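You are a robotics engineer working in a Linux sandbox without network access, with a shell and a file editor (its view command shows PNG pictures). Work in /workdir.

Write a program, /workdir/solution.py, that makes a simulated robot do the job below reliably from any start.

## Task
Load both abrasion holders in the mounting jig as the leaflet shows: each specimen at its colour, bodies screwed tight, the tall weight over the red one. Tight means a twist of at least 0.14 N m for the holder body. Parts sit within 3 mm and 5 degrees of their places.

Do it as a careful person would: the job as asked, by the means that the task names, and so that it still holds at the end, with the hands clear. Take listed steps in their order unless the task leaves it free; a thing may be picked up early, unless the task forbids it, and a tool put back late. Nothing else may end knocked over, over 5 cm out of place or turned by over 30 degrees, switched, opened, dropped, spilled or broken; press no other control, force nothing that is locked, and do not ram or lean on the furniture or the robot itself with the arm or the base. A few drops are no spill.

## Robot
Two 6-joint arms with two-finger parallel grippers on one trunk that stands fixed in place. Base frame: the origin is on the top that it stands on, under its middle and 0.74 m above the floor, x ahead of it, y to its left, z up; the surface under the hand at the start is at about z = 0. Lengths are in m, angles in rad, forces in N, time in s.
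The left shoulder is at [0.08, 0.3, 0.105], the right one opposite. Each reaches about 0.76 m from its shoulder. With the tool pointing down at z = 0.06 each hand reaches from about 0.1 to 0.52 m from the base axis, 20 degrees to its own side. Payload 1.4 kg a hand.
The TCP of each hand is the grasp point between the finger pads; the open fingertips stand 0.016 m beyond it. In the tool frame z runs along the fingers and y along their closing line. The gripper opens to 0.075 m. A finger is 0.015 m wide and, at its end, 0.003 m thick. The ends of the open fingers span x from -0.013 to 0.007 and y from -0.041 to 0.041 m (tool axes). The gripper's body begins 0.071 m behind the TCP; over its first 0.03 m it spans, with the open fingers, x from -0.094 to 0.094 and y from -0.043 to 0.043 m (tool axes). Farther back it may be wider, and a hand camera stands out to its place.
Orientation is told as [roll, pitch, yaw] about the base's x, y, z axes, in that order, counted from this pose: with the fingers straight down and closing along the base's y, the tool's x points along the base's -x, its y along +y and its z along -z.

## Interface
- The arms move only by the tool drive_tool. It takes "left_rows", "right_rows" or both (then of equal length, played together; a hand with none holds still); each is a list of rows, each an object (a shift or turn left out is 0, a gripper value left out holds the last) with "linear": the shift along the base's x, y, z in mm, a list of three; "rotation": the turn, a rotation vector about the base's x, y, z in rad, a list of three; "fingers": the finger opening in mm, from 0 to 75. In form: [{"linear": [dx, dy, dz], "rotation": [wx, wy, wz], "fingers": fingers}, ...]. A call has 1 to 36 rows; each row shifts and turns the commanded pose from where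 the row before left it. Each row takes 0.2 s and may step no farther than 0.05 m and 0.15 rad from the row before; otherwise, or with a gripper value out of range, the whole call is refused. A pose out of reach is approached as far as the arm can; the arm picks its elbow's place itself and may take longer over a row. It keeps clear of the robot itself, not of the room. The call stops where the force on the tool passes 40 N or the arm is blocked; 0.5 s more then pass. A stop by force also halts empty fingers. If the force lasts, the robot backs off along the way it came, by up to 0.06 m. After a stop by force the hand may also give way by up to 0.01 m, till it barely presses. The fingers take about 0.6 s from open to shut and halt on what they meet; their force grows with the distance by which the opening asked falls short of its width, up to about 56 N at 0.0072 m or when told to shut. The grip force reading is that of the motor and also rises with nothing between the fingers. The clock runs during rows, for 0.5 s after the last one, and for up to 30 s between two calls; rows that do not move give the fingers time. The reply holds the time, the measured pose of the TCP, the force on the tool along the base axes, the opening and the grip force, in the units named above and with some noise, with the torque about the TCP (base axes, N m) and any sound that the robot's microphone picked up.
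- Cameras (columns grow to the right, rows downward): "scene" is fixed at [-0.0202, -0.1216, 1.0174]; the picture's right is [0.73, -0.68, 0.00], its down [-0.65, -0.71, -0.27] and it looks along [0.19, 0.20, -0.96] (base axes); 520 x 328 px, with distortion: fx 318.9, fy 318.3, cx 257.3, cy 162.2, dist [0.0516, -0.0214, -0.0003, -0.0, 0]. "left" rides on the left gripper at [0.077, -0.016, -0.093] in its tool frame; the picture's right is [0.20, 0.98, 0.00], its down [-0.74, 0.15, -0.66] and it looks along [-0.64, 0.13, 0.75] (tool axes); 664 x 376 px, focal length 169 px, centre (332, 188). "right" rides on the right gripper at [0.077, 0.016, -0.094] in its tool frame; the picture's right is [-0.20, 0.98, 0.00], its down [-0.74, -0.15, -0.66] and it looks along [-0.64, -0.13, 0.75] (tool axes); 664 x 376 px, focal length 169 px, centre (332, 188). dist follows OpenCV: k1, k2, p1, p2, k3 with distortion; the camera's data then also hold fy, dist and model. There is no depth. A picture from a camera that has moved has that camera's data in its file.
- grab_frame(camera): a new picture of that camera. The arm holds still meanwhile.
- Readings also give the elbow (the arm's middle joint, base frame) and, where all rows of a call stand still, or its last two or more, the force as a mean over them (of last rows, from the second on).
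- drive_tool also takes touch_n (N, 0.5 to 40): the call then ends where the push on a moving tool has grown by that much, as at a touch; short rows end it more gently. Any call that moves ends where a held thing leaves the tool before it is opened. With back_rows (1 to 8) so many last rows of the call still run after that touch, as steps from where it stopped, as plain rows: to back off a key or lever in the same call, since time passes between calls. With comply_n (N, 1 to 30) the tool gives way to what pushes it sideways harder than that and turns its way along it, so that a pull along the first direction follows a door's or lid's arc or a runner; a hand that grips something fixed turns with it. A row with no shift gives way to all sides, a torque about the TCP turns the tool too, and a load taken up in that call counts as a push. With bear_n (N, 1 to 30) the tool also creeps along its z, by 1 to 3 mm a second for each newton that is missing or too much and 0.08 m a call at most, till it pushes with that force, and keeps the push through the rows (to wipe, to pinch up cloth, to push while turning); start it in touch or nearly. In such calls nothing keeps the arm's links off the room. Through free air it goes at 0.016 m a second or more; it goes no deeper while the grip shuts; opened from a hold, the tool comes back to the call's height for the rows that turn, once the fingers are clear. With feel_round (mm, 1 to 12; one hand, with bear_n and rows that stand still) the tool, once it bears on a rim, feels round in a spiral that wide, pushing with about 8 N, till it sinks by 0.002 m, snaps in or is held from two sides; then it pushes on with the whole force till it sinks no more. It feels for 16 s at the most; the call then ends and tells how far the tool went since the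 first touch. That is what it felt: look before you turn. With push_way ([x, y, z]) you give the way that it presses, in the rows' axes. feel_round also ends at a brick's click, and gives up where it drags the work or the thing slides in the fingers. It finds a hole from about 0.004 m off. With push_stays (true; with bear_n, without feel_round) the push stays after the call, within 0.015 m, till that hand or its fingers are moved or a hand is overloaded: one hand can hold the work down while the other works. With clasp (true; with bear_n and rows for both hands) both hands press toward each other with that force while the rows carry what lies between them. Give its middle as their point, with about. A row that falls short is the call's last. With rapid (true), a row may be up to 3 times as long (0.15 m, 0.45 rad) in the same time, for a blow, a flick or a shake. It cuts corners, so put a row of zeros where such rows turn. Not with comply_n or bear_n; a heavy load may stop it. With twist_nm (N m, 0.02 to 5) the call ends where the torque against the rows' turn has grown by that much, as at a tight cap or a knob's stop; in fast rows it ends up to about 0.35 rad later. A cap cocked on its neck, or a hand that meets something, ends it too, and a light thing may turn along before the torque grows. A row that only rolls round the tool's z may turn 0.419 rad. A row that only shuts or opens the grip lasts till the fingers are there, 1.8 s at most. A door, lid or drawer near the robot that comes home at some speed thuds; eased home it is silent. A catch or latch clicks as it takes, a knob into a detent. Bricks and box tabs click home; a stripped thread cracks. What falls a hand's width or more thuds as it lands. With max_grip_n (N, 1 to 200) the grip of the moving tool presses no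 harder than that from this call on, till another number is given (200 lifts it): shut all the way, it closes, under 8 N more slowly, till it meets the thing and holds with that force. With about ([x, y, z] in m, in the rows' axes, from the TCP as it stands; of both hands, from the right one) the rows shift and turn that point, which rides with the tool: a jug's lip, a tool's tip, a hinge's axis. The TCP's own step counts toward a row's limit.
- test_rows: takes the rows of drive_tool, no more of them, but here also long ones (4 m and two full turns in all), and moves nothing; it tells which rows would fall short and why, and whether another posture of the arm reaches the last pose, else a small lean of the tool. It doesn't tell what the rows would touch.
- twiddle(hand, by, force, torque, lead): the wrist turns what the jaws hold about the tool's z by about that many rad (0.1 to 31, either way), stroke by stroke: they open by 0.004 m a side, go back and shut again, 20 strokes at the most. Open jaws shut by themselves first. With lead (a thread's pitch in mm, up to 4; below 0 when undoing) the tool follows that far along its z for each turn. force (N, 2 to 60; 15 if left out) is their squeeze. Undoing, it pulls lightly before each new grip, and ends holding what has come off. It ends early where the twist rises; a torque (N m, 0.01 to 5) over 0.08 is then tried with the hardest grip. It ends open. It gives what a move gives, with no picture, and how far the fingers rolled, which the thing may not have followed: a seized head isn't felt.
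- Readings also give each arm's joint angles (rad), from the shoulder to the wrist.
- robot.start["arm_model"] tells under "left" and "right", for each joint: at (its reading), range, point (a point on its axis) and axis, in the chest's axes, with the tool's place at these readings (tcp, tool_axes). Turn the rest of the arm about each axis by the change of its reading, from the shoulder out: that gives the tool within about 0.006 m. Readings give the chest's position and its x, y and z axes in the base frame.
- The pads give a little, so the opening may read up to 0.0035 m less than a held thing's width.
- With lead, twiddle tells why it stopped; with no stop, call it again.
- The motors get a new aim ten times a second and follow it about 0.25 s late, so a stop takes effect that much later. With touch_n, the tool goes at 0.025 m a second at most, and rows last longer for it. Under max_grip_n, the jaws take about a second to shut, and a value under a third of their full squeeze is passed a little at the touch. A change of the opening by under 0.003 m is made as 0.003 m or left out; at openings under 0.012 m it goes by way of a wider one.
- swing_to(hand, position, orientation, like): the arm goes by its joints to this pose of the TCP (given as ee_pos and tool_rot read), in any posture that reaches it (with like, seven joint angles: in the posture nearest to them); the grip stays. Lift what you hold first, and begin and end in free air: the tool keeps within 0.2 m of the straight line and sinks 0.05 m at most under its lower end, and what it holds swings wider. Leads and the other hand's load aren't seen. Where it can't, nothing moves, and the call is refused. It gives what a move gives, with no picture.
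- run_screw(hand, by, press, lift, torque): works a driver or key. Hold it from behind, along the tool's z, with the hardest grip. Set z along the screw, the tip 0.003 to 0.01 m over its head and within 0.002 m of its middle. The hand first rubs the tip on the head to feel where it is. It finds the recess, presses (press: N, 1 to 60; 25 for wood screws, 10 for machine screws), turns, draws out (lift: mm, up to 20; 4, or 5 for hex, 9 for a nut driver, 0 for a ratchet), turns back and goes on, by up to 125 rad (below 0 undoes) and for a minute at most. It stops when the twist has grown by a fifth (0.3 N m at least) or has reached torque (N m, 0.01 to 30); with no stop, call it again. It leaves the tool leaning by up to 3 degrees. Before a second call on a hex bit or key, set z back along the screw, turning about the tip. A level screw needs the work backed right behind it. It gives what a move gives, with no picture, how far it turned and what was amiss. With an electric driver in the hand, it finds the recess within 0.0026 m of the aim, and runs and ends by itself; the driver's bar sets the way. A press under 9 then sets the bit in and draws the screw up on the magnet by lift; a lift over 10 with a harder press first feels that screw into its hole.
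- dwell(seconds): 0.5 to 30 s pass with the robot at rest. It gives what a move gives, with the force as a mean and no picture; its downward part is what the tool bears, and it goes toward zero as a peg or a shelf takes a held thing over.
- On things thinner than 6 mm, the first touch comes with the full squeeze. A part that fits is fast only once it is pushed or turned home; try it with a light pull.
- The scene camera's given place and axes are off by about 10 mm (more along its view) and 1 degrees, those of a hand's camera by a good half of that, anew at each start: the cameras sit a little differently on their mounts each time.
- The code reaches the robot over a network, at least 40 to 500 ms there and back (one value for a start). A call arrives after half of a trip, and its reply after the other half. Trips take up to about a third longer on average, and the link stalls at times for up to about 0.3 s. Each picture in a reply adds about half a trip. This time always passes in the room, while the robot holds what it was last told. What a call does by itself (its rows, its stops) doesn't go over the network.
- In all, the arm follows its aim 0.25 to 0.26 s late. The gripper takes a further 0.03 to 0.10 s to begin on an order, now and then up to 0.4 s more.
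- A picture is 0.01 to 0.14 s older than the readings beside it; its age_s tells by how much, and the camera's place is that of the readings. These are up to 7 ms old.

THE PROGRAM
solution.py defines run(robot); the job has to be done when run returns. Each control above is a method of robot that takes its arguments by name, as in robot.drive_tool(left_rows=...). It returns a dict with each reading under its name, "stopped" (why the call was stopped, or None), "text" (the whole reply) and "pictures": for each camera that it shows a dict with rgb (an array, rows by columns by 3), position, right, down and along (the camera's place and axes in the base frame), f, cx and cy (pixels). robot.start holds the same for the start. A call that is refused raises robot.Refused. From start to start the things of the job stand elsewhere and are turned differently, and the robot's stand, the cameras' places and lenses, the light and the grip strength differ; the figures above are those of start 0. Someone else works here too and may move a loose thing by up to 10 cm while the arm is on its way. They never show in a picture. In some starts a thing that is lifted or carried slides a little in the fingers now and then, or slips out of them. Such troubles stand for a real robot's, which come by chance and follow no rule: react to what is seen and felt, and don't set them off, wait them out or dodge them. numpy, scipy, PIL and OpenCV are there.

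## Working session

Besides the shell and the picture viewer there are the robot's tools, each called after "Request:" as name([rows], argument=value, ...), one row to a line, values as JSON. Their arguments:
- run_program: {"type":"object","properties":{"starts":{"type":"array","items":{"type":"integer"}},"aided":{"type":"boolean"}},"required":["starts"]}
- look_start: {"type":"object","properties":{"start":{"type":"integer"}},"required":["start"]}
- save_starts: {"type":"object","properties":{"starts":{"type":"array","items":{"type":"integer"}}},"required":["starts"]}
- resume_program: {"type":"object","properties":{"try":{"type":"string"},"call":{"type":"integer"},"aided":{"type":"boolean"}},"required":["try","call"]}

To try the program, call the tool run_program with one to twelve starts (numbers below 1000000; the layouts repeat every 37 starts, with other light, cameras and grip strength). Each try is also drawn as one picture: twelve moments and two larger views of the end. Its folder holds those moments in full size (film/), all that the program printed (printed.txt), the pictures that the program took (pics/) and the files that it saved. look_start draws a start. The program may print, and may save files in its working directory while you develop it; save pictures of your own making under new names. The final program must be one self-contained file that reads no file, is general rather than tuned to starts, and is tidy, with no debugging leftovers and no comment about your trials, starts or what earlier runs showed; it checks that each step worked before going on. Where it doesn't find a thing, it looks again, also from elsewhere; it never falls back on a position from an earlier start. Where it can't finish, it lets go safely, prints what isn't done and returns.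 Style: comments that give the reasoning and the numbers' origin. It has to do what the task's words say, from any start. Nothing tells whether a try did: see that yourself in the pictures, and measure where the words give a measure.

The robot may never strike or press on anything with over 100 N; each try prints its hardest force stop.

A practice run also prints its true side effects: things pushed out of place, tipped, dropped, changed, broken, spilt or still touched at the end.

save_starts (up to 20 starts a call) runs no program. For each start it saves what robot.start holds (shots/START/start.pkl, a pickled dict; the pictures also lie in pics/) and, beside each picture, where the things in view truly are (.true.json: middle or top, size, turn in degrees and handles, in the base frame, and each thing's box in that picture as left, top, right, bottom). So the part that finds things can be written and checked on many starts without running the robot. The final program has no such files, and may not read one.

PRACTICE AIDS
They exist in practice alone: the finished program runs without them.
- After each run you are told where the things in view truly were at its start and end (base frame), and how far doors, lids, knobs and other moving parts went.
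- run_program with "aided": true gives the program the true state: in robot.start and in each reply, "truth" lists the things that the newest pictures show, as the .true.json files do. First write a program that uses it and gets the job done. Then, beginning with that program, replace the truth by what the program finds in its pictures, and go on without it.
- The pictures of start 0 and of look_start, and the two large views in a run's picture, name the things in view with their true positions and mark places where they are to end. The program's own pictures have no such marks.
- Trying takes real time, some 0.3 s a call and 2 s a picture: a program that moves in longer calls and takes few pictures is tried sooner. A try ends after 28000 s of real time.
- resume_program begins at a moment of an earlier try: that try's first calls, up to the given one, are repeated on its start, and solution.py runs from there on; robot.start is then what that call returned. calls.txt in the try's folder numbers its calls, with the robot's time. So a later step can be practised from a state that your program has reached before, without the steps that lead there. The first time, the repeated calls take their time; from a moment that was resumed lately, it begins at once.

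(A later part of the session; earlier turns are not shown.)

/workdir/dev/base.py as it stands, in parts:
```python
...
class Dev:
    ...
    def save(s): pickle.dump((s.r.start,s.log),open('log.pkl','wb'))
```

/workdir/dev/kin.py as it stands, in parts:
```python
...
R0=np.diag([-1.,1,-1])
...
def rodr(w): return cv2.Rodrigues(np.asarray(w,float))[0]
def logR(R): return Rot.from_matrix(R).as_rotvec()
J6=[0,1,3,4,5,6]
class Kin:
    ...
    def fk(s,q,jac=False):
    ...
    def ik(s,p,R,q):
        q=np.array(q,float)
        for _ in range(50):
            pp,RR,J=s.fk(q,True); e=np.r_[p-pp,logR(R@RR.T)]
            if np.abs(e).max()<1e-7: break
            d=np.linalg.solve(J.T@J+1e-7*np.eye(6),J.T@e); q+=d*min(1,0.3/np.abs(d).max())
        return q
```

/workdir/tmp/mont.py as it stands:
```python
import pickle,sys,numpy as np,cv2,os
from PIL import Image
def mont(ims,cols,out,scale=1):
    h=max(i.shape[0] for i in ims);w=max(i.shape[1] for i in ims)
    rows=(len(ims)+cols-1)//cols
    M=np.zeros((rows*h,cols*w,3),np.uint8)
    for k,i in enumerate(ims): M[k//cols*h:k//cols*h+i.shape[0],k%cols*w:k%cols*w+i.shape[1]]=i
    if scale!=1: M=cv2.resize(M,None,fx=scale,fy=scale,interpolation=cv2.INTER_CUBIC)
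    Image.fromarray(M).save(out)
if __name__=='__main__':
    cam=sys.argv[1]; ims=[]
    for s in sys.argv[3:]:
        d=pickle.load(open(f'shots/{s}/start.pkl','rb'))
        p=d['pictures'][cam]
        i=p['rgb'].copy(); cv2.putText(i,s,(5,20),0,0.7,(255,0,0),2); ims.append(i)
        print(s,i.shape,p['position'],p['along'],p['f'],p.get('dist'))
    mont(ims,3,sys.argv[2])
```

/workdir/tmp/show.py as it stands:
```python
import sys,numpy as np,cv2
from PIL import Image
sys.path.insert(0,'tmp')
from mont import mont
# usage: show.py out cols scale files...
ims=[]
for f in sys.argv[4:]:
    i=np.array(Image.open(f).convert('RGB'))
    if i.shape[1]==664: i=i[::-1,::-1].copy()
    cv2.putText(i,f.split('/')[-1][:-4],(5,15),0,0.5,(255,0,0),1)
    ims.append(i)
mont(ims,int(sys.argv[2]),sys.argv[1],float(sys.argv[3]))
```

```bash
cd /workdir; sed -n '1,75p' runs/005_start0/printed.txt | cut -c1-130 | grep -v '^right_\|^left_\|chest'
```

```text
clock: 1.3
swing 1.3 None q-cmd [  4.  11. -16.  45.  12.  18.] tau [ 0.12 -0.34 -1.24 -0.75 -0.05  0.08] [3.3 0.4 1.9]
dwell 2.5 None q-cmd [  4.  10. -14.  16.   6.   7.] tau [ 0.33 -0.62 -1.74 -0.97 -0.16  0.08] [4.1 1.  3. ]
dwell 3.6 None q-cmd [  4.  10. -13.  15.   6.   7.] tau [ 0.16 -0.69 -1.8  -0.95 -0.07  0.12] [4.  0.6 3.3]
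dwell 4.9 None q-cmd [  4.  10. -13.  15.   6.   7.] tau [ 0.24 -0.41 -1.69 -1.06 -0.14  0.11] [4.7 0.7 2.4]
j0 0.1 6.0 None q-cmd [ -3.  10. -13.  15.   4.   2.] tau [-0.02 -0.1  -0.65 -0.44  0.04 -0.02] [ 2.  -0.1  0.8]
   dwell 7.7 None q-cmd [ -2.  10. -13.  15.   4.   3.] tau [-0.04  0.04 -0.6  -0.51  0.02 -0.01] [ 2.4 -0.2  0.3]
j0 0.105 8.9 None q-cmd [ -5.  11. -13.  13.   3.   1.] tau [-0.17 -0.38 -1.06 -0.57  0.13 -0.05] [ 2.4 -0.7  1.9]
j0 0.11 10.0 None q-cmd [ -7.  11. -12.  11.   3.   1.] tau [-0.32 -0.45 -1.65 -1.05  0.21 -0.06] [ 4.3 -1.2  2.3]
j0 0.1 11.1 None q-cmd [  1.  11. -12.  11.   4.   2.] tau [-0.01 -0.35 -1.3  -0.78 -0.02  0.01] [3.4 0.  2. ]
   dwell 12.8 None q-cmd [  1.  11. -11.  11.   4.   2.] tau [-0.16 -0.37 -1.21 -0.69  0.14 -0.07] [ 3.  -0.7  2. ]
j0 0.08 13.9 None q-cmd [  5.  10. -12.  12.   4.   3.] tau [ 0.24 -0.38 -1.54 -0.96 -0.15  0.03] [4.2 0.8 2.2]
j0 0.06 15.0 None q-cmd [  8.   9. -10.  11.   4.   3.] tau [ 0.1  -0.43 -1.45 -0.88 -0.11  0.06] [3.7 0.4 2.2]
j0 0.04 16.1 None q-cmd [ 6.  8. -9. 11.  5.  3.] tau [ 0.27 -0.41 -1.71 -1.11 -0.17  0.09] [4.8 0.9 2.3]
j0 0.0 17.3 None q-cmd [ 9.  9. -9. 11.  7.  7.] tau [ 0.07 -0.4  -1.1  -0.58 -0.05  0.05] [2.5 0.2 2. ]
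j0 -0.05 18.4 None q-cmd [ 9.  7. -7.  9.  9.  9.] tau [ 0.4  -0.4  -1.33 -0.76 -0.25  0.1 ] [3.5 1.1 2.2]
   dwell 20.1 None q-cmd [ 7.  6. -6.  9.  8.  8.] tau [ 0.38 -0.56 -1.66 -0.96 -0.25  0.11] [4.1 1.  2.7]
j0 -0.055 21.2 None q-cmd [ 8.  9. -6.  9.  8.  6.] tau [ 0.29 -0.67 -1.75 -0.94 -0.19  0.05] [3.9 0.5 3.1]
j0 0 22.3 None q-cmd [-1. 10. -8. 10.  6.  6.] tau [-0.32 -0.52 -1.71 -1.    0.18 -0.05] [ 4.1 -1.6  2.7]
j1 0.1 23.4 None q-cmd [  0. -16.  -8.  13.   6.   6.] tau [-0.05 -0.41 -0.34  0.18  0.05  0.04] [-0.3  0.   2.1]
   dwell 25.1 None q-cmd [  0. -17.  -7.  12.   6.   6.] tau [-0.01 -0.21 -0.11  0.18  0.    0.06] [-0.4  0.2  1.2]
j1 0.105 26.2 None q-cmd [ -1. -19.  -8.  10.   6.   5.] tau [-0.11 -0.35 -0.51 -0.02  0.09 -0.  ] [ 0.5 -0.4  1.9]
j1 0.11 27.4 None q-cmd [ -1. -15.  -7.   9.   5.   4.] tau [-0.03 -0.43 -0.33  0.14  0.03  0.02] [-0.4  0.   1.9]
j1 0.1 28.4 None q-cmd [-1. -5. -7.  9.  5.  4.] tau [ 0.02  0.1   0.96  0.82 -0.02  0.06] [-3.2  0.6 -0.2]
   dwell 30.1 None q-cmd [ 0. -5. -7.  9.  5.  5.] tau [-0.1  -0.02  0.75  0.74  0.08  0.04] [-2.9  0.1  0.3]
j1 0.08 31.2 None q-cmd [-3. 16. -7.  9.  5.  5.] tau [ 0.2  -0.07 -0.6  -0.42 -0.08  0.1 ] [2.1 0.8 0.5]
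j1 0.06 32.4 None q-cmd [-1. 17. -4.  7.  5.  6.] tau [-0.26 -0.21 -1.41 -1.07  0.16 -0.02] [ 4.4 -1.3  0.9]
j1 0.04 33.5 None q-cmd [-1. 20. -4.  7.  4.  4.] tau [-0.35  0.05 -0.99 -0.89  0.23 -0.01] [ 3.8 -1.5  0.1]
j1 0.0 34.6 None q-cmd [ 0. 18. -3.  4.  5.  4.] tau [-0.25 -0.02 -0.54 -0.42  0.18 -0.04] [ 1.8 -1.1  0.4]
j1 -0.05 35.7 None q-cmd [ 2. 17. -2.  4.  7.  6.] tau [-0.15  0.23  0.07 -0.18  0.13 -0.03] [ 0.7 -0.6 -1. ]
   dwell 37.5 None q-cmd [ 1. 16. -1.  3.  7.  6.] tau [-0.08  0.18  0.01 -0.14  0.04  0.01] [ 0.7 -0.3 -0.6]
j1 -0.055 38.6 None q-cmd [ 1. 20. -2.  4.  7.  5.] tau [ 0.04 -0.04 -0.68 -0.56 -0.04  0.03] [2.4 0.  0.5]
j1 0 39.7 None q-cmd [  0. -12.  -4.   7.   5.   4.] tau [-0.08 -0.05  0.17  0.27  0.08  0.01] [-0.9 -0.1  0.4]
j2 0.1 40.8 None q-cmd [ -2. -11. -12.   5.   4.   4.] tau [ 0.18 -0.66 -0.73  0.07 -0.12  0.11] [0.  1.  3.2]
   dwell 42.5 None q-cmd [ -2. -12. -10.   3.   4.   4.] tau [ 0.22 -0.47 -0.35  0.21 -0.19  0.12] [-0.6  1.2  2.3]
j2 0.105 43.6 None q-cmd [  0. -10. -16.   6.   6.   6.] tau [-0.13 -0.63 -0.81 -0.07  0.11  0.04] [ 0.3 -0.3  2.9]
j2 0.11 44.7 None q-cmd [  0. -11. -10.   5.   5.   6.] tau [-0.07 -0.58 -1.04 -0.27  0.06  0.05] [ 1.4 -0.2  2.9]
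j2 0.1 45.8 None q-cmd [  1. -10.   0.   5.   5.   5.] tau [-0.05  0.24  0.99  0.64  0.03  0.06] [-2.7  0.3 -1.1]
   dwell 47.5 None q-cmd [ 1. -9.  0.  5.  5.  5.] tau [ 0.16  0.21  0.95  0.67 -0.1   0.08] [-2.6  1.1 -0.8]
j2 0.08 48.7 None q-cmd [-2. -8. 14.  4.  4.  6.] tau [ 0.19  0.62  1.79  1.03 -0.13  0.15] [-4.   1.6 -2.6]
j2 0.06 49.8 None q-cmd [ 0. -8.  9.  5.  5.  4.] tau [-0.02  0.72  2.05  1.18  0.05  0.02] [-4.7  0.5 -3.1]
j2 0.04 50.9 None q-cmd [ 0. -7. 14.  6.  5.  5.] tau [-0.07  0.64  1.69  0.98  0.02  0.08] [-3.7  0.4 -2.6]
j2 0.0 52.0 None q-cmd [ 0. -8. 15.  6.  5.  4.] tau [ 0.02  0.52  1.39  0.86 -0.    0.1 ] [-3.   0.7 -2. ]
j2 -0.05 53.1 None q-cmd [-3. -9. 12.  4.  6.  5.] tau [ 0.39  0.53  1.92  1.38 -0.2   0.15] [-4.8  2.2 -2.3]
   dwell 54.8 None q-cmd [-3. -8. 11.  4.  5.  4.] tau [ 0.24  0.6   1.8   1.14 -0.1   0.12] [-4.1  1.6 -2.7]
j2 -0.055 55.9 None q-cmd [-1. -4.  6.  4.  6.  5.] tau [ 0.11  0.71  2.15  1.36 -0.06  0.11] [-5.   1.2 -3.3]
j2 0 57.0 None q-cmd [ -2.  -2. -22.   6.   4.   3.] tau [ 0.06 -0.73 -0.58  0.08 -0.03  0.06] [-0.8  0.5  2.6]
j3 0.1 58.1 None q-cmd [  1.  -3. -18. -14.   6.   6.] tau [-0.05 -0.37 -0.22  0.08  0.03  0.02] [-0.7  0.   1.2]
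   dwell 59.7 None q-cmd [  0.  -1. -19.  -9.   4.   5.] tau [ 0.07 -0.3  -0.37 -0.09 -0.02  0.07] [0.2 0.5 1.1]
j3 0.105 60.9 None q-cmd [  2.  -1. -18. -10.   5.   6.] tau [-0.17 -0.53 -0.69 -0.16  0.09  0.02] [ 0.3 -0.5  2.1]
j3 0.11 61.9 None q-cmd [  1.  -2. -11. -13.   6.   5.] tau [ 0.17 -0.33 -0.53 -0.27 -0.11  0.02] [0.7 0.6 1. ]
j3 0.1 63.1 None q-cmd [ -1.  -2. -11.   1.   4.   5.] tau [ 0.08 -0.1   0.28  0.33 -0.1   0.08] [-1.4  0.7  0.2]
   dwell 64.8 None q-cmd [ -1.  -2. -11.   0.   4.   4.] tau [-0.03 -0.43 -0.72 -0.19 -0.01  0.06] [0.9 0.  2.1]
j3 0.08 65.9 None q-cmd [ -3.  -3. -10.  18.   4.   4.] tau [ 0.13 -0.17 -0.19  0.06 -0.07  0.13] [0.1 0.9 1. ]
j3 0.06 67.0 None q-cmd [ -1.  -1. -10.  18.   4.   4.] tau [-0.22 -0.21 -0.27  0.04  0.14  0.04] [ 0.  -0.6  1.2]
j3 0.04 68.1 None q-cmd [ 0. -2. -9. 17.  4.  4.] tau [-0.13 -0.36 -0.21  0.24  0.09  0.04] [-0.8 -0.2  1.8]
j3 0.0 69.2 None q-cmd [ -2.  -1. -11.  17.   4.   4.] tau [ 0.04 -0.17 -0.22  0.06 -0.01  0.05] [0.1 0.3 1.1]
```

```bash
cd /workdir; cat > dev/arm0.py <<'E'
def Rz(a): return rodr([0,0,a])
def Ry(a): return rodr([0,a,0])
class Arm:
    def __init__(s,robot,h,log):
        s.r=robot;s.h=h;s.log=log;s.K=Kin(robot.start['arm_model'][h]);s.last=robot.start
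        s.q=s.K.at.copy(); s.qc=None; s.base=s.K.pt[0][:2]
    def call(s,name,**k):
        r=getattr(s.r,name)(**k)
        if 'left_ee_pos' in r:
            s.last=r; s.q=np.array(r[s.h+'_joint angles'])[J6]
        s.log.append((s.h,name,None if s.qc is None else s.qc.copy(),r)); return r
    def nat(s,p,tilt,dyaw=0):
        az=np.arctan2(p[1]-s.base[1],p[0]-s.base[0])
        return Rz(az+dyaw)@Ry(-tilt)@R0
    def sync(s):
        p,R=s.K.fk(s.q); s.qc=s.q.copy()
        s.call('swing_to',hand=s.h,position=list(p),orientation=list(Rot.from_matrix(R@R0).as_euler('xyz')))
    def joints(s,q,fingers=None,still=2,rate=0.08):
        n=int(max(1,np.ceil(np.abs(q-s.qc).max()/rate))); rows=[]
        for k in range(n):
            pa,Ra=s.K.fk(s.qc+(q-s.qc)*k/n); pb,Rb=s.K.fk(s.qc+(q-s.qc)*(k+1)/n)
            w=logR(Rb@Ra.T); m=int(np.ceil(max(np.linalg.norm(pb-pa)/0.045,np.linalg.norm(w)/0.14,1)))
            rows+=[{'linear':list((pb-pa)*1000/m),'rotation':list(w/m)} for _ in range(m)]
        rows+=[{'linear':[0,0,0]} for _ in range(still)]
        if fingers is not None: rows[0]['fingers']=fingers
        s.qc=q.copy()
        while rows:
            r=s.call('drive_tool',**{s.h+'_rows':rows[:36]}); rows=rows[36:]
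            for k in r:
                if 'reach' in k: print(k,r[k])
            if r['stopped']: print('stopped',r['stopped'])
        return r
    def solve(s,p,R):
        q=s.K.ik(p,R,s.K.at); pp,RR=s.K.fk(q)
        if np.linalg.norm(pp-p)>1e-4 or (q<s.K.lim[:,0]+0.03).any() or (q>s.K.lim[:,1]-0.03).any(): return None
        return q
    def go(s,p,tilt,dyaw=0,**k):
        q=s.solve(np.array(p),s.nat(p,tilt,dyaw))
        if q is None: print('unreachable',p,tilt); return None
        return s.joints(q,**k)
    def look(s):
        s.call('dwell',seconds=0.5)
        return s.call('grab_frame',camera=s.h)
E
cat dev/kin.py dev/arm0.py > solution.py; cat >> solution.py <<'E'
def run(robot):
    log=[]; rng=np.random.default_rng(0)
    jig=np.array([0.28,0.10])
    for h in ('left','right'):
        a=Arm(robot,h,log); a.sync()
        if h=='left':
            a.go([0.40,0.29,0.16],0.3)
            for w in (75,50,38,20,10,0,75):
                a.joints(a.qc,fingers=w,still=5); a.look()
            a.go([0.32,0.12,0.16],0.3)
        else: a.go([0.3,-0.1,0.14],0.3)
        k=0
        while k<18:
            p=np.r_[jig+rng.uniform(-0.06,0.06,2),rng.uniform(0.08,0.16)]
            if h=='right': p[1]-=0.03
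            t=rng.uniform(-0.3,0.5); dy=rng.uniform(-0.9,0.9)
            if a.solve(p,a.nat(p,t,dy)) is None: continue
            a.go(p,t,dy); a.look(); k+=1
        if h=='left':
            a.go([0.32,0.12,0.16],0.3); a.go([0.40,0.29,0.16],0.3);a.go([0.36,0.5,0.16],0.3)
    pickle.dump((robot.start,log),open('log.pkl','wb'))
E
```

```text
(no output)
```

Request:
run_program(starts=[0], aided=true)

```text
start 0: the program ran to its end; ended at 193 s after 137 calls; force stops 0; side effects: none; picture: runs/006_start0/film.png
truly, at the start (base frame, m): blue specimen disc middle [0.353, 0.408, 0.021], turned -91.0 degrees; foam disc middle [0.413, 0.407, 0.022], turned -91.0 degrees; holder insert middle [0.186, -0.195, 0.01], turned 155.0 degrees; holder spindle middle [0.35, 0.286, 0.058], turned -91.0 degrees; low loading weight middle [0.38, -0.102, 0.01], turned -99.0 degrees; holder ring middle [0.145, 0.185, 0.008], turned -128.0 degrees; red specimen disc middle [0.352, 0.348, 0.021], turned -91.0 degrees; foam disc middle [0.412, 0.347, 0.022], turned -91.0 degrees; holder insert middle [0.144, 0.032, 0.01], turned 72.0 degrees; holder spindle middle [0.41, 0.285, 0.058], turned -91.0 degrees; tall loading weight middle [0.294, -0.097, 0.016], turned -47.0 degrees; holder body middle [0.17, -0.076, 0.024], turned -55.0 degrees; holder body middle [0.369, 0.017, 0.024], turned 97.0 degrees; specimen board middle [0.382, 0.347, 0.017], turned -91.0 degrees; leaflet middle [0.579, 0.11, 0.133], turned -90.0 degrees
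truly, at the end (base frame, m): holder ring middle [0.172, 0.38, 0.008], turned -178.0 degrees; blue specimen disc middle [0.353, 0.408, 0.021], turned -91.0 degrees; foam disc middle [0.413, 0.407, 0.022], turned -91.0 degrees; holder spindle middle [0.35, 0.286, 0.058], turned -91.0 degrees; low loading weight middle [0.38, -0.102, 0.01], turned -99.0 degrees; holder ring middle [0.145, 0.185, 0.008], turned -128.0 degrees; red specimen disc middle [0.352, 0.348, 0.021], turned -91.0 degrees; foam disc middle [0.412, 0.347, 0.022], turned -91.0 degrees; holder insert middle [0.144, 0.032, 0.01], turned 72.0 degrees; holder spindle middle [0.41, 0.285, 0.058], turned -91.0 degrees; tall loading weight middle [0.294, -0.097, 0.016], turned -47.0 degrees; holder body middle [0.17, -0.076, 0.024], turned -55.0 degrees; holder body middle [0.369, 0.017, 0.024], turned 97.0 degrees; specimen board middle [0.382, 0.347, 0.017], turned -91.0 degrees; leaflet middle [0.579, 0.11, 0.133], turned -90.0 degrees
```

```bash
cd /workdir; ls runs/006_start0/pics/*.png | xargs -n1 basename | tr '\n' ' '; L=(runs/006_start0/pics/*_left.png); python3 tmp/show.py tmp/a.png 3 1 ${L[@]:8:12};  R=(runs/006_start0/pics/*_right.png); python3 tmp/show.py tmp/b.png 3 1 ${L[@]:1:6} ${R[@]:1:6}
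```

```text
000_left.png 000_right.png 000_scene.png 006_left.png 009_left.png 013_left.png 016_left.png 020_left.png 024_left.png 027_left.png 033_left.png 037_left.png 040_left.png 044_left.png 047_left.png 051_left.png 055_left.png 058_left.png 062_left.png 065_left.png 069_left.png 073_left.png 077_left.png 080_left.png 085_left.png 088_left.png 092_left.png 095_left.png 106_right.png 109_right.png 113_right.png 116_right.png 120_right.png 123_right.png 127_right.png 130_right.png 134_right.png 137_right.png 141_right.png 144_right.png 148_right.png 151_right.png 155_right.png 158_right.png 162_right.png 165_right.png 
```

View /workdir/tmp/a.png

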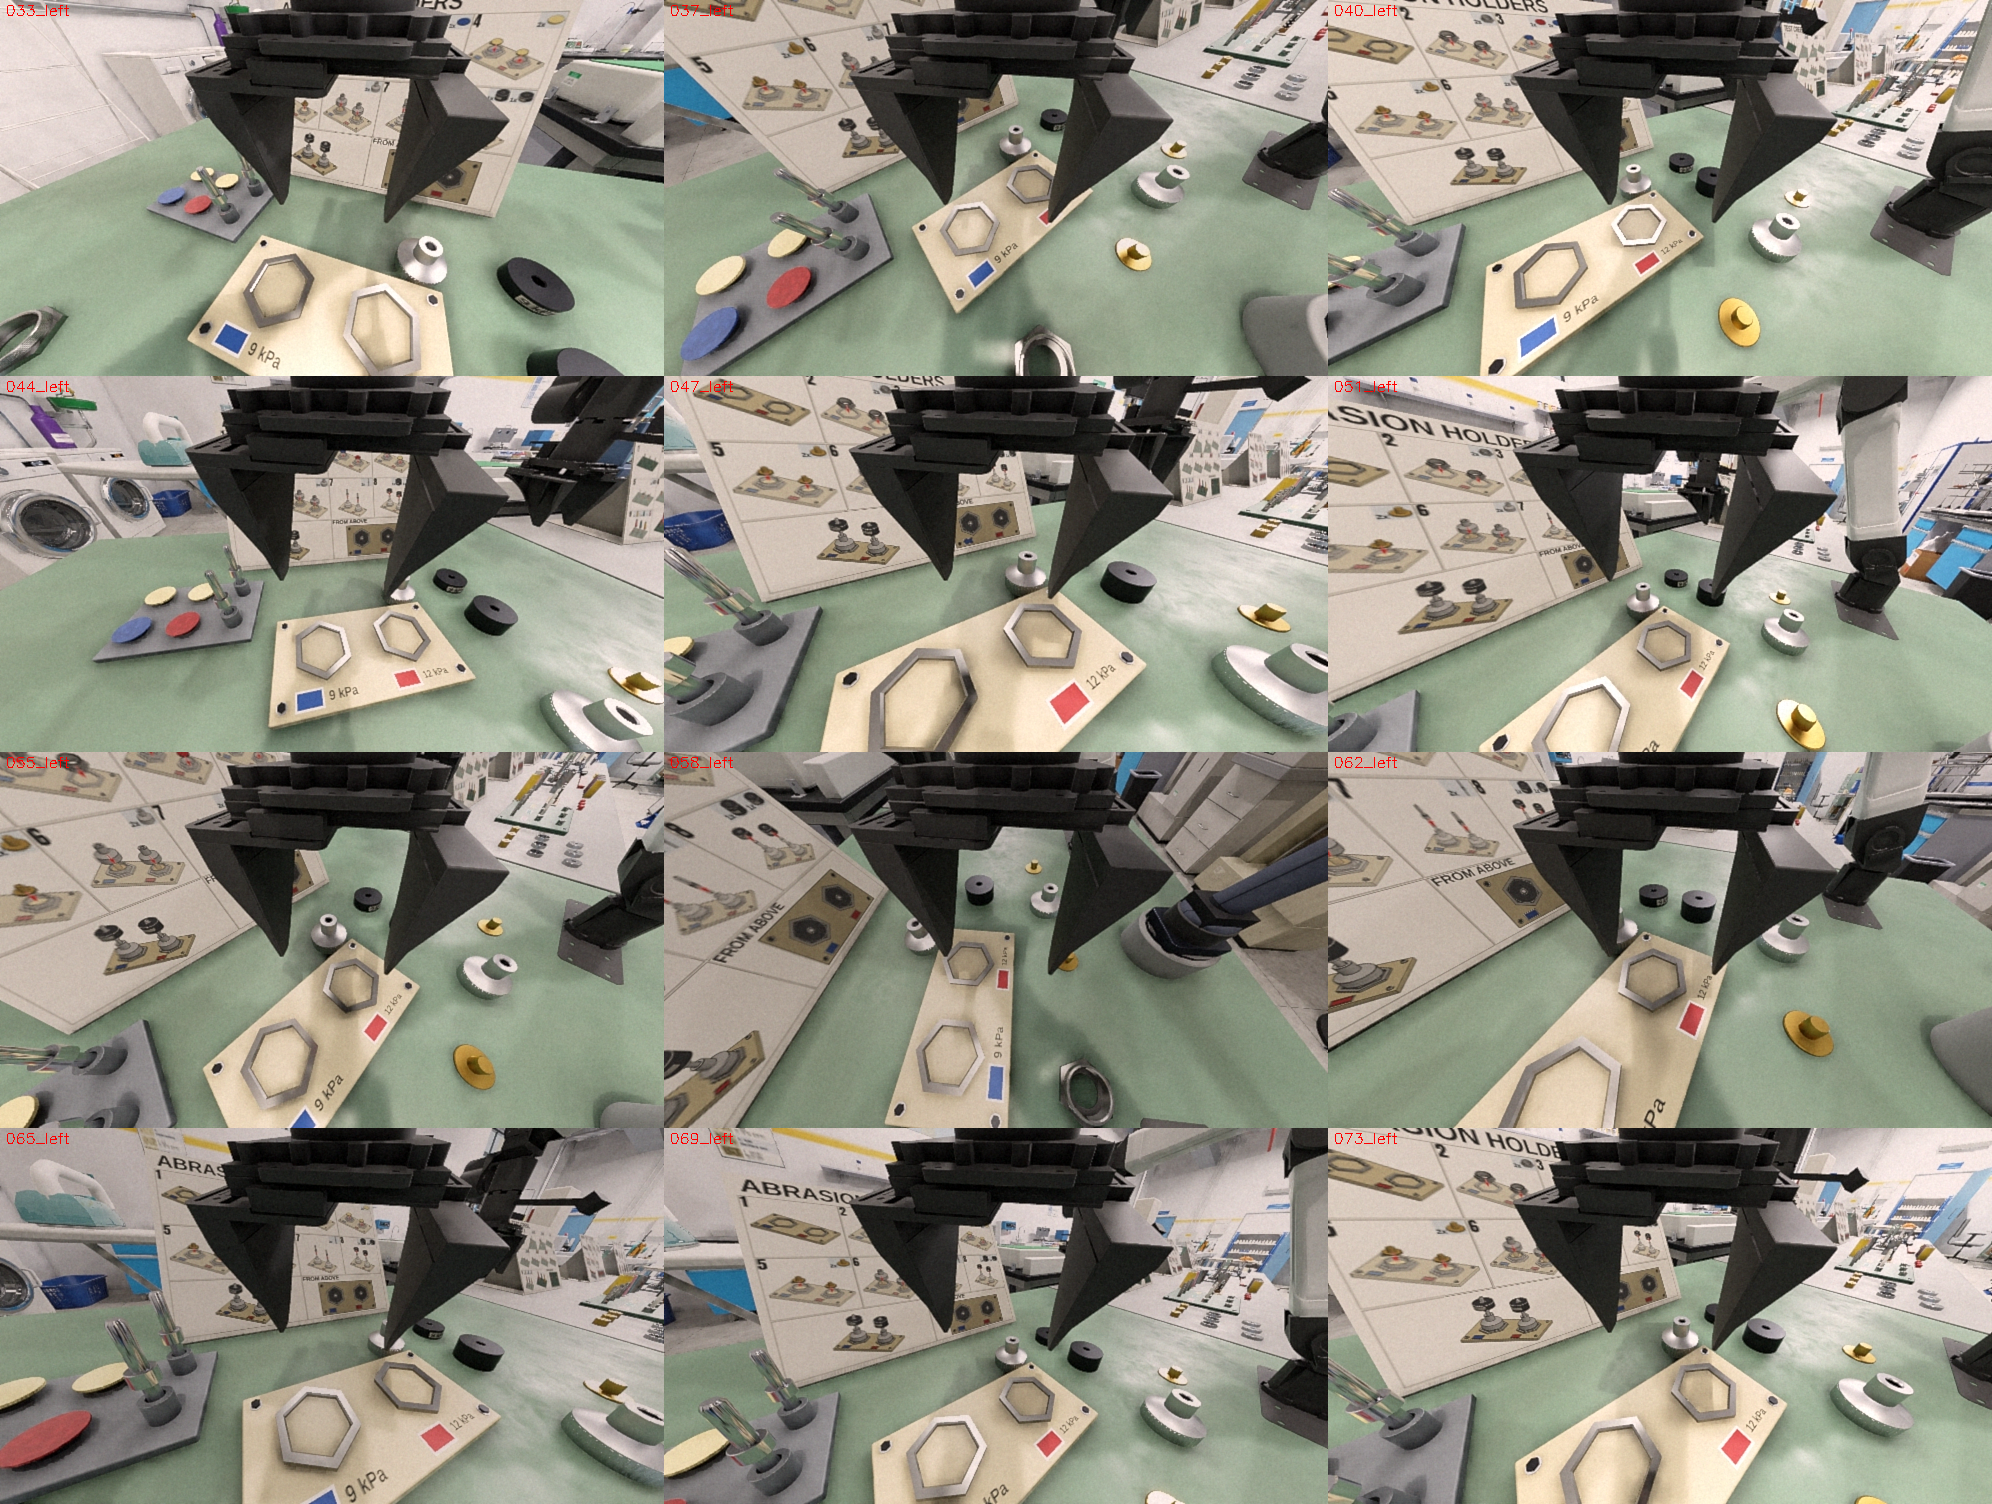

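View /workdir/tmp/b.png

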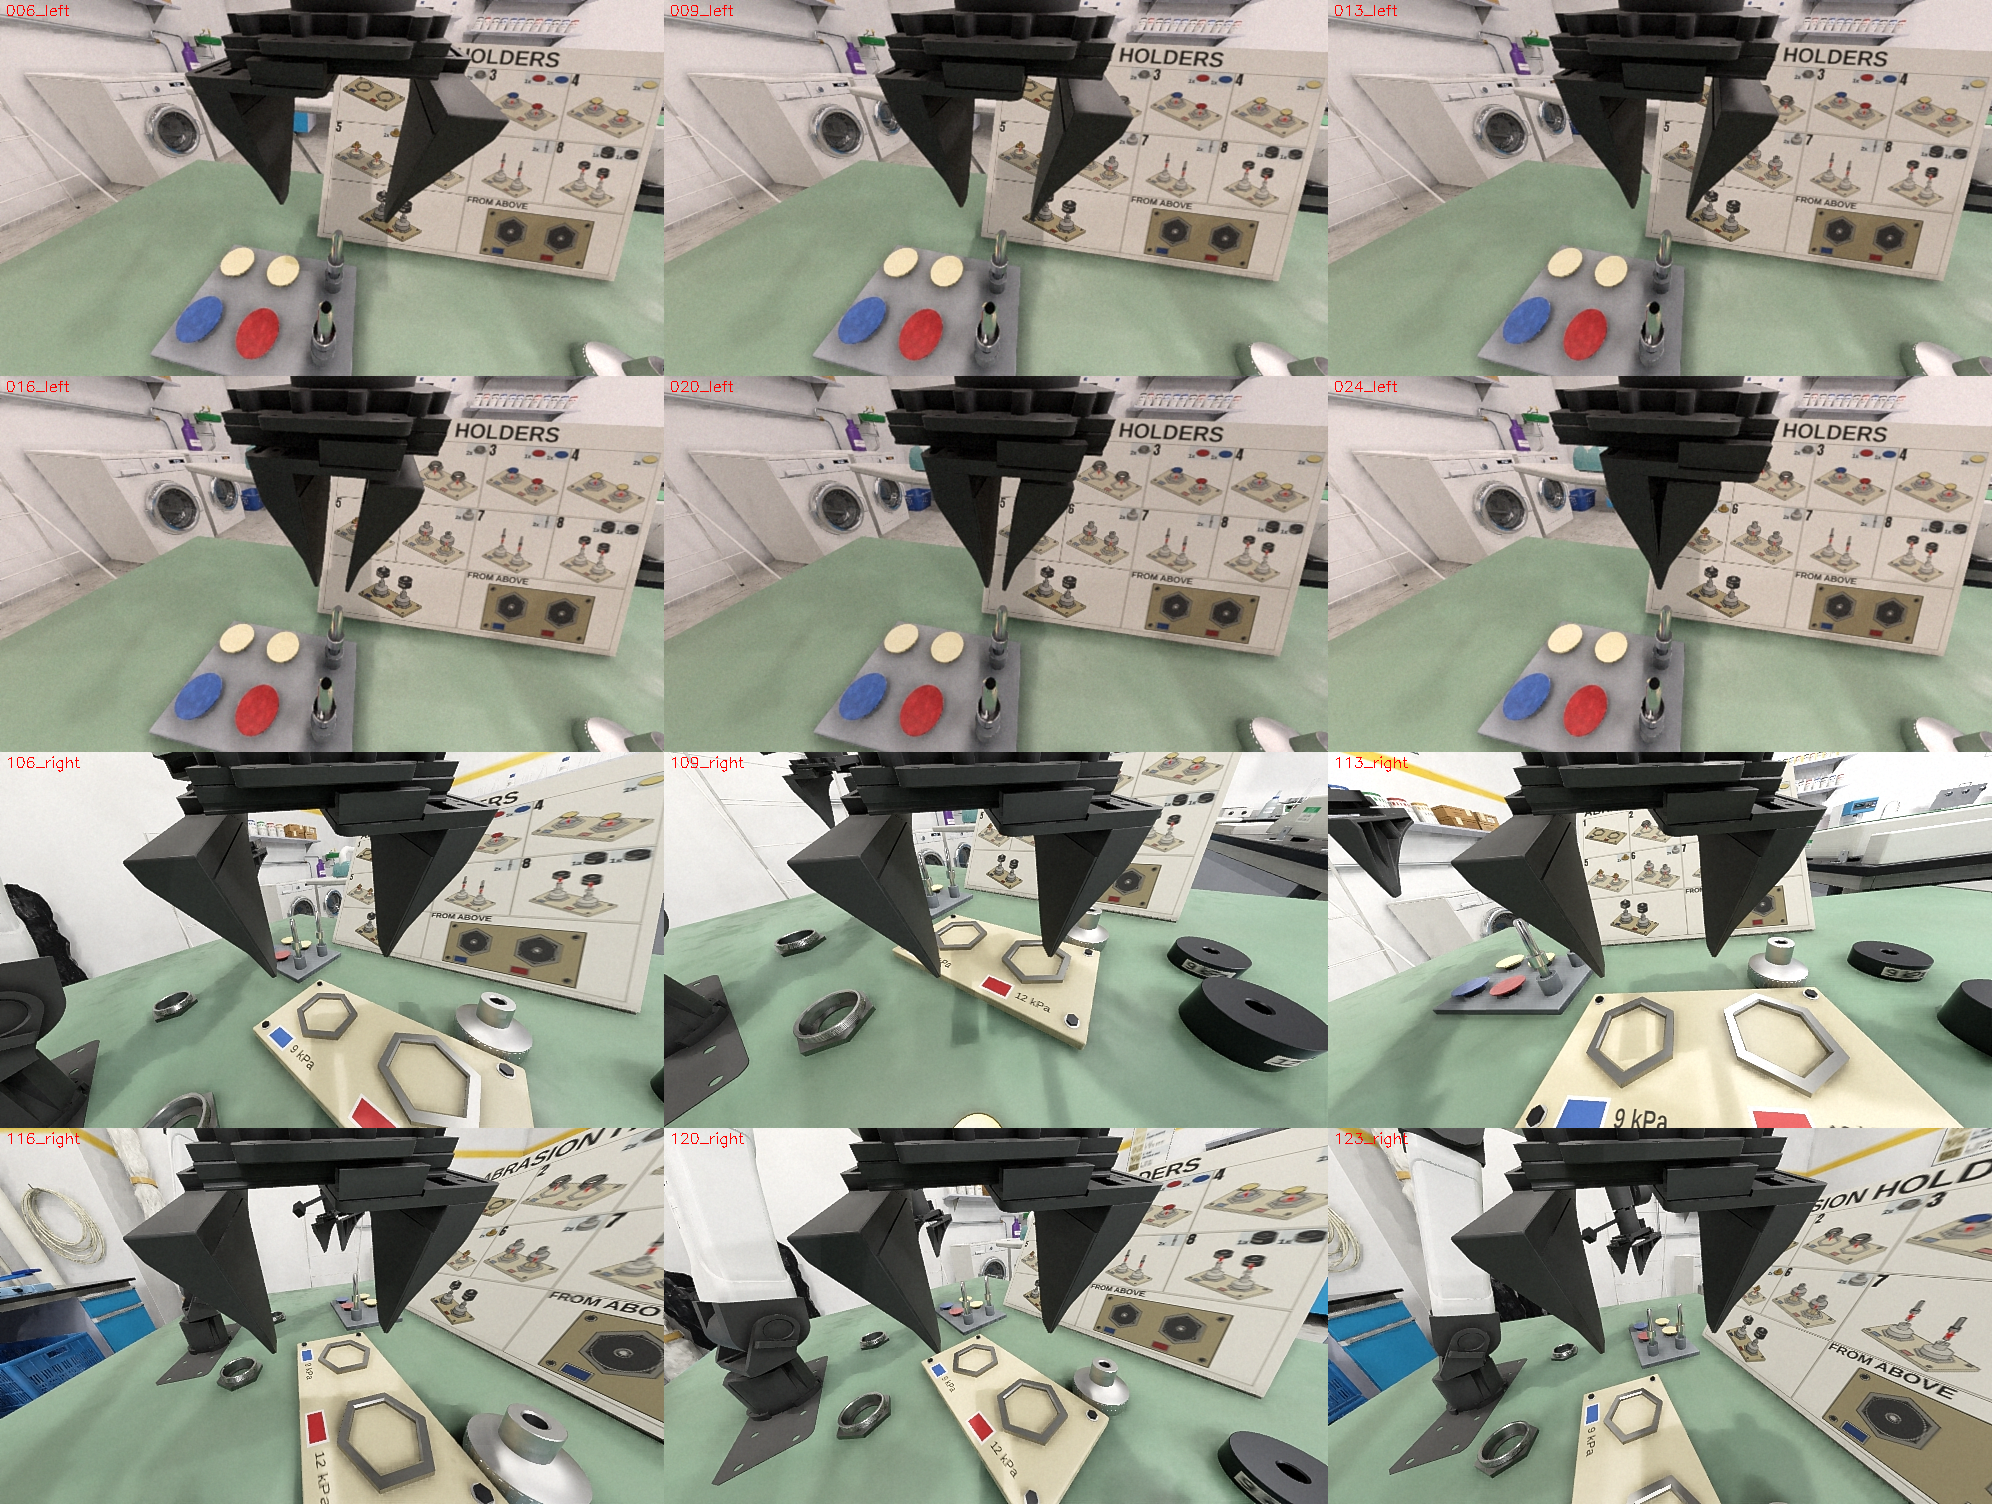

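```bash
cd /workdir; cat > dev/util.py <<'E'
import numpy as np, cv2, pickle, json
from PIL import Image
np.set_printoptions(precision=4,suppress=True,linewidth=200)
def mont(ims,cols,out,scale=1):
    h=max(i.shape[0] for i in ims);w=max(i.shape[1] for i in ims)
    rows=(len(ims)+cols-1)//cols
    M=np.zeros((rows*h,cols*w,3),np.uint8)
    for k,i in enumerate(ims):
        if i.ndim==2: i=np.dstack([i]*3)
        M[k//cols*h:k//cols*h+i.shape[0],k%cols*w:k%cols*w+i.shape[1]]=i
    if scale!=1: M=cv2.resize(M,None,fx=scale,fy=scale,interpolation=cv2.INTER_CUBIC if scale>1 else cv2.INTER_AREA)
    Image.fromarray(M).save(out)
def views(run):
    st,log=pickle.load(open(run+'/log.pkl','rb')); out=[]; last=st
    for h,n,qc,r in log:
        if 'left_ee_pos' in r: last=r
        for c,P in r.get('pictures',{}).items():
            out.append(dict(h=c,rgb=P['rgb'],R=np.array([P['right'],P['down'],P['along']]).T,t=np.array(P['position']),f=P['f'],c=np.array([P['cx'],P['cy']]),rd=last,qc=qc,truth=r.get('truth')))
    return st,out
def proj(v,X,R=None,t=None):
    R=v['R'] if R is None else R; t=v['t'] if t is None else t
    Y=(X-t)@R; return Y[...,:2]/np.maximum(Y[...,2:],1e-3)*v['f']+v['c']
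E
cat > tmp/t.py <<'E'
import sys; sys.path.insert(0,'dev')
from util import *
st,V=views('runs/006_start0')
v=V[7+3]
a=v['rgb'][::-1,::-1][215:360,255:485]
a=cv2.resize(a,None,fx=7,fy=7,interpolation=cv2.INTER_CUBIC)
Image.fromarray(a).save('tmp/a.png')
E
python3 tmp/t.py
```

```text
(no output)
```

View /workdir/tmp/a.png

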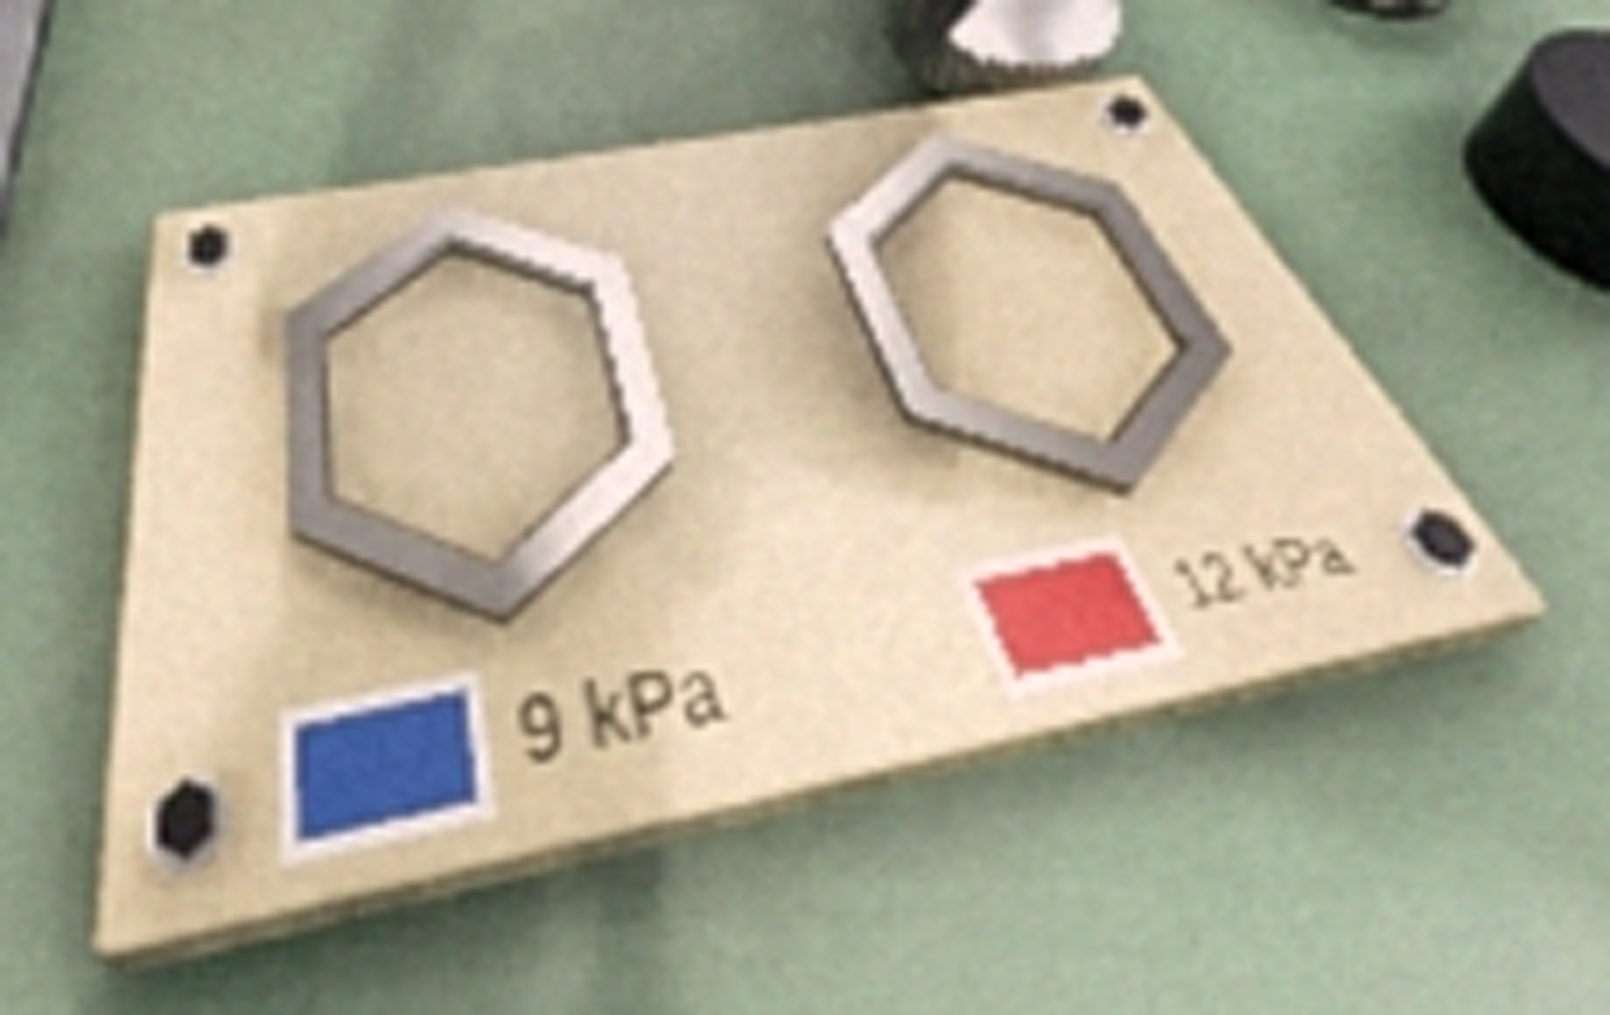

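```bash
cd /workdir; cat > tmp/t.py <<'E'
import sys; sys.path.insert(0,'dev')
from util import *
from scipy.optimize import least_squares
st,V=views('runs/006_start0')
v=V[7+3]
def px(p):
    p=np.array(p,float); x=(p[:,0]+.5)/7-.5+255; y=(p[:,1]+.5)/7-.5+215
    return np.c_[663-x,375-y]
def back(uv,z,R,t):
    d=np.c_[(uv-v['c'])/v['f'],np.ones(len(uv))]@R.T
    return t+d*((z-t[2])/d[:,2])[:,None]
C=px([(98,945),(1545,603),(1135,75),(155,215)])
print(back(C,0.01,v['R'],v['t']))
def res(x):
    R=cv2.Rodrigues(x[:3])[0]@v['R']; P=back(C,0.01,R,v['t'])[:,:2]
    return np.r_[P[0]+P[2]-P[1]-P[3]]
x=least_squares(lambda x:res(np.r_[x,0]),[0,0]).x; print(x)
R=cv2.Rodrigues(np.r_[x,0])[0]@v['R']; P=back(C,0.01,R,v['t'])
o=P.mean(0); ex=P[1]-P[0]; ex/=np.linalg.norm(ex); ey=np.cross([0,0,1],ex); B=np.array([ex,ey,[0,0,1]])
print(o,np.degrees(np.arctan2(ex[1],ex[0])),v['t'])
for n,p,z in [('plate',[(98,945),(1545,603),(1135,75),(155,215)],0.01),('screw',[(186,819),(1445,538),(1126,110),(207,245)],0.012),('blue',[(296,840),(478,799),(467,687),(295,722)],0.01),('red',[(1016,679),(1162,640),(1116,551),(973,580)],0.01),('hexo',[(503,617),(675,458),(622,258),(450,205),(287,320),(290,528)],0.015),('hexi',[(497,565),(630,440),(590,288),(452,240),(325,335),(330,497)],0.015),('hexo2',[(1125,488),(1231,348),(1116,187),(940,135),(828,228),(908,410)],0.015)]:
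    print(n,((back(px(p),z,R,v['t'])-o)@B.T*1000)[:,:2].round(1).tolist())
E
python3 tmp/t.py
```

```text
[[ 0.2194  0.2125  0.01  ]
 [ 0.2316 -0.0273  0.01  ]
 [ 0.354  -0.0231  0.01  ]
 [ 0.3362  0.2181  0.01  ]]
[0.0417 0.0153]
[0.2792 0.1084 0.01  ] -87.62136553144472 [0.1694 0.1729 0.2309]
plate [[-116.0, -58.2], [116.5, -58.2], [116.0, 58.2], [-116.5, 58.2]]
screw [[-104.6, -47.1], [106.2, -47.0], [105.8, 47.3], [-105.0, 47.5]]
blue [[-89.3, -51.8], [-62.9, -51.9], [-62.6, -37.8], [-89.1, -37.6]]
red [[23.3, -52.3], [49.6, -51.6], [49.8, -38.2], [23.3, -38.0]]
hexo [[-55.8, -31.1], [-21.8, -12.2], [-21.5, 27.9], [-54.4, 46.4], [-88.7, 26.0], [-88.9, -11.8]]
hexi [[-55.5, -23.5], [-28.9, -7.7], [-29.4, 22.5], [-55.1, 38.0], [-81.6, 21.7], [-82.1, -8.0]]
hexo2 [[54.5, -30.8], [89.7, -11.1], [88.9, 26.2], [57.2, 45.8], [22.8, 27.3], [22.8, -11.4]]
```

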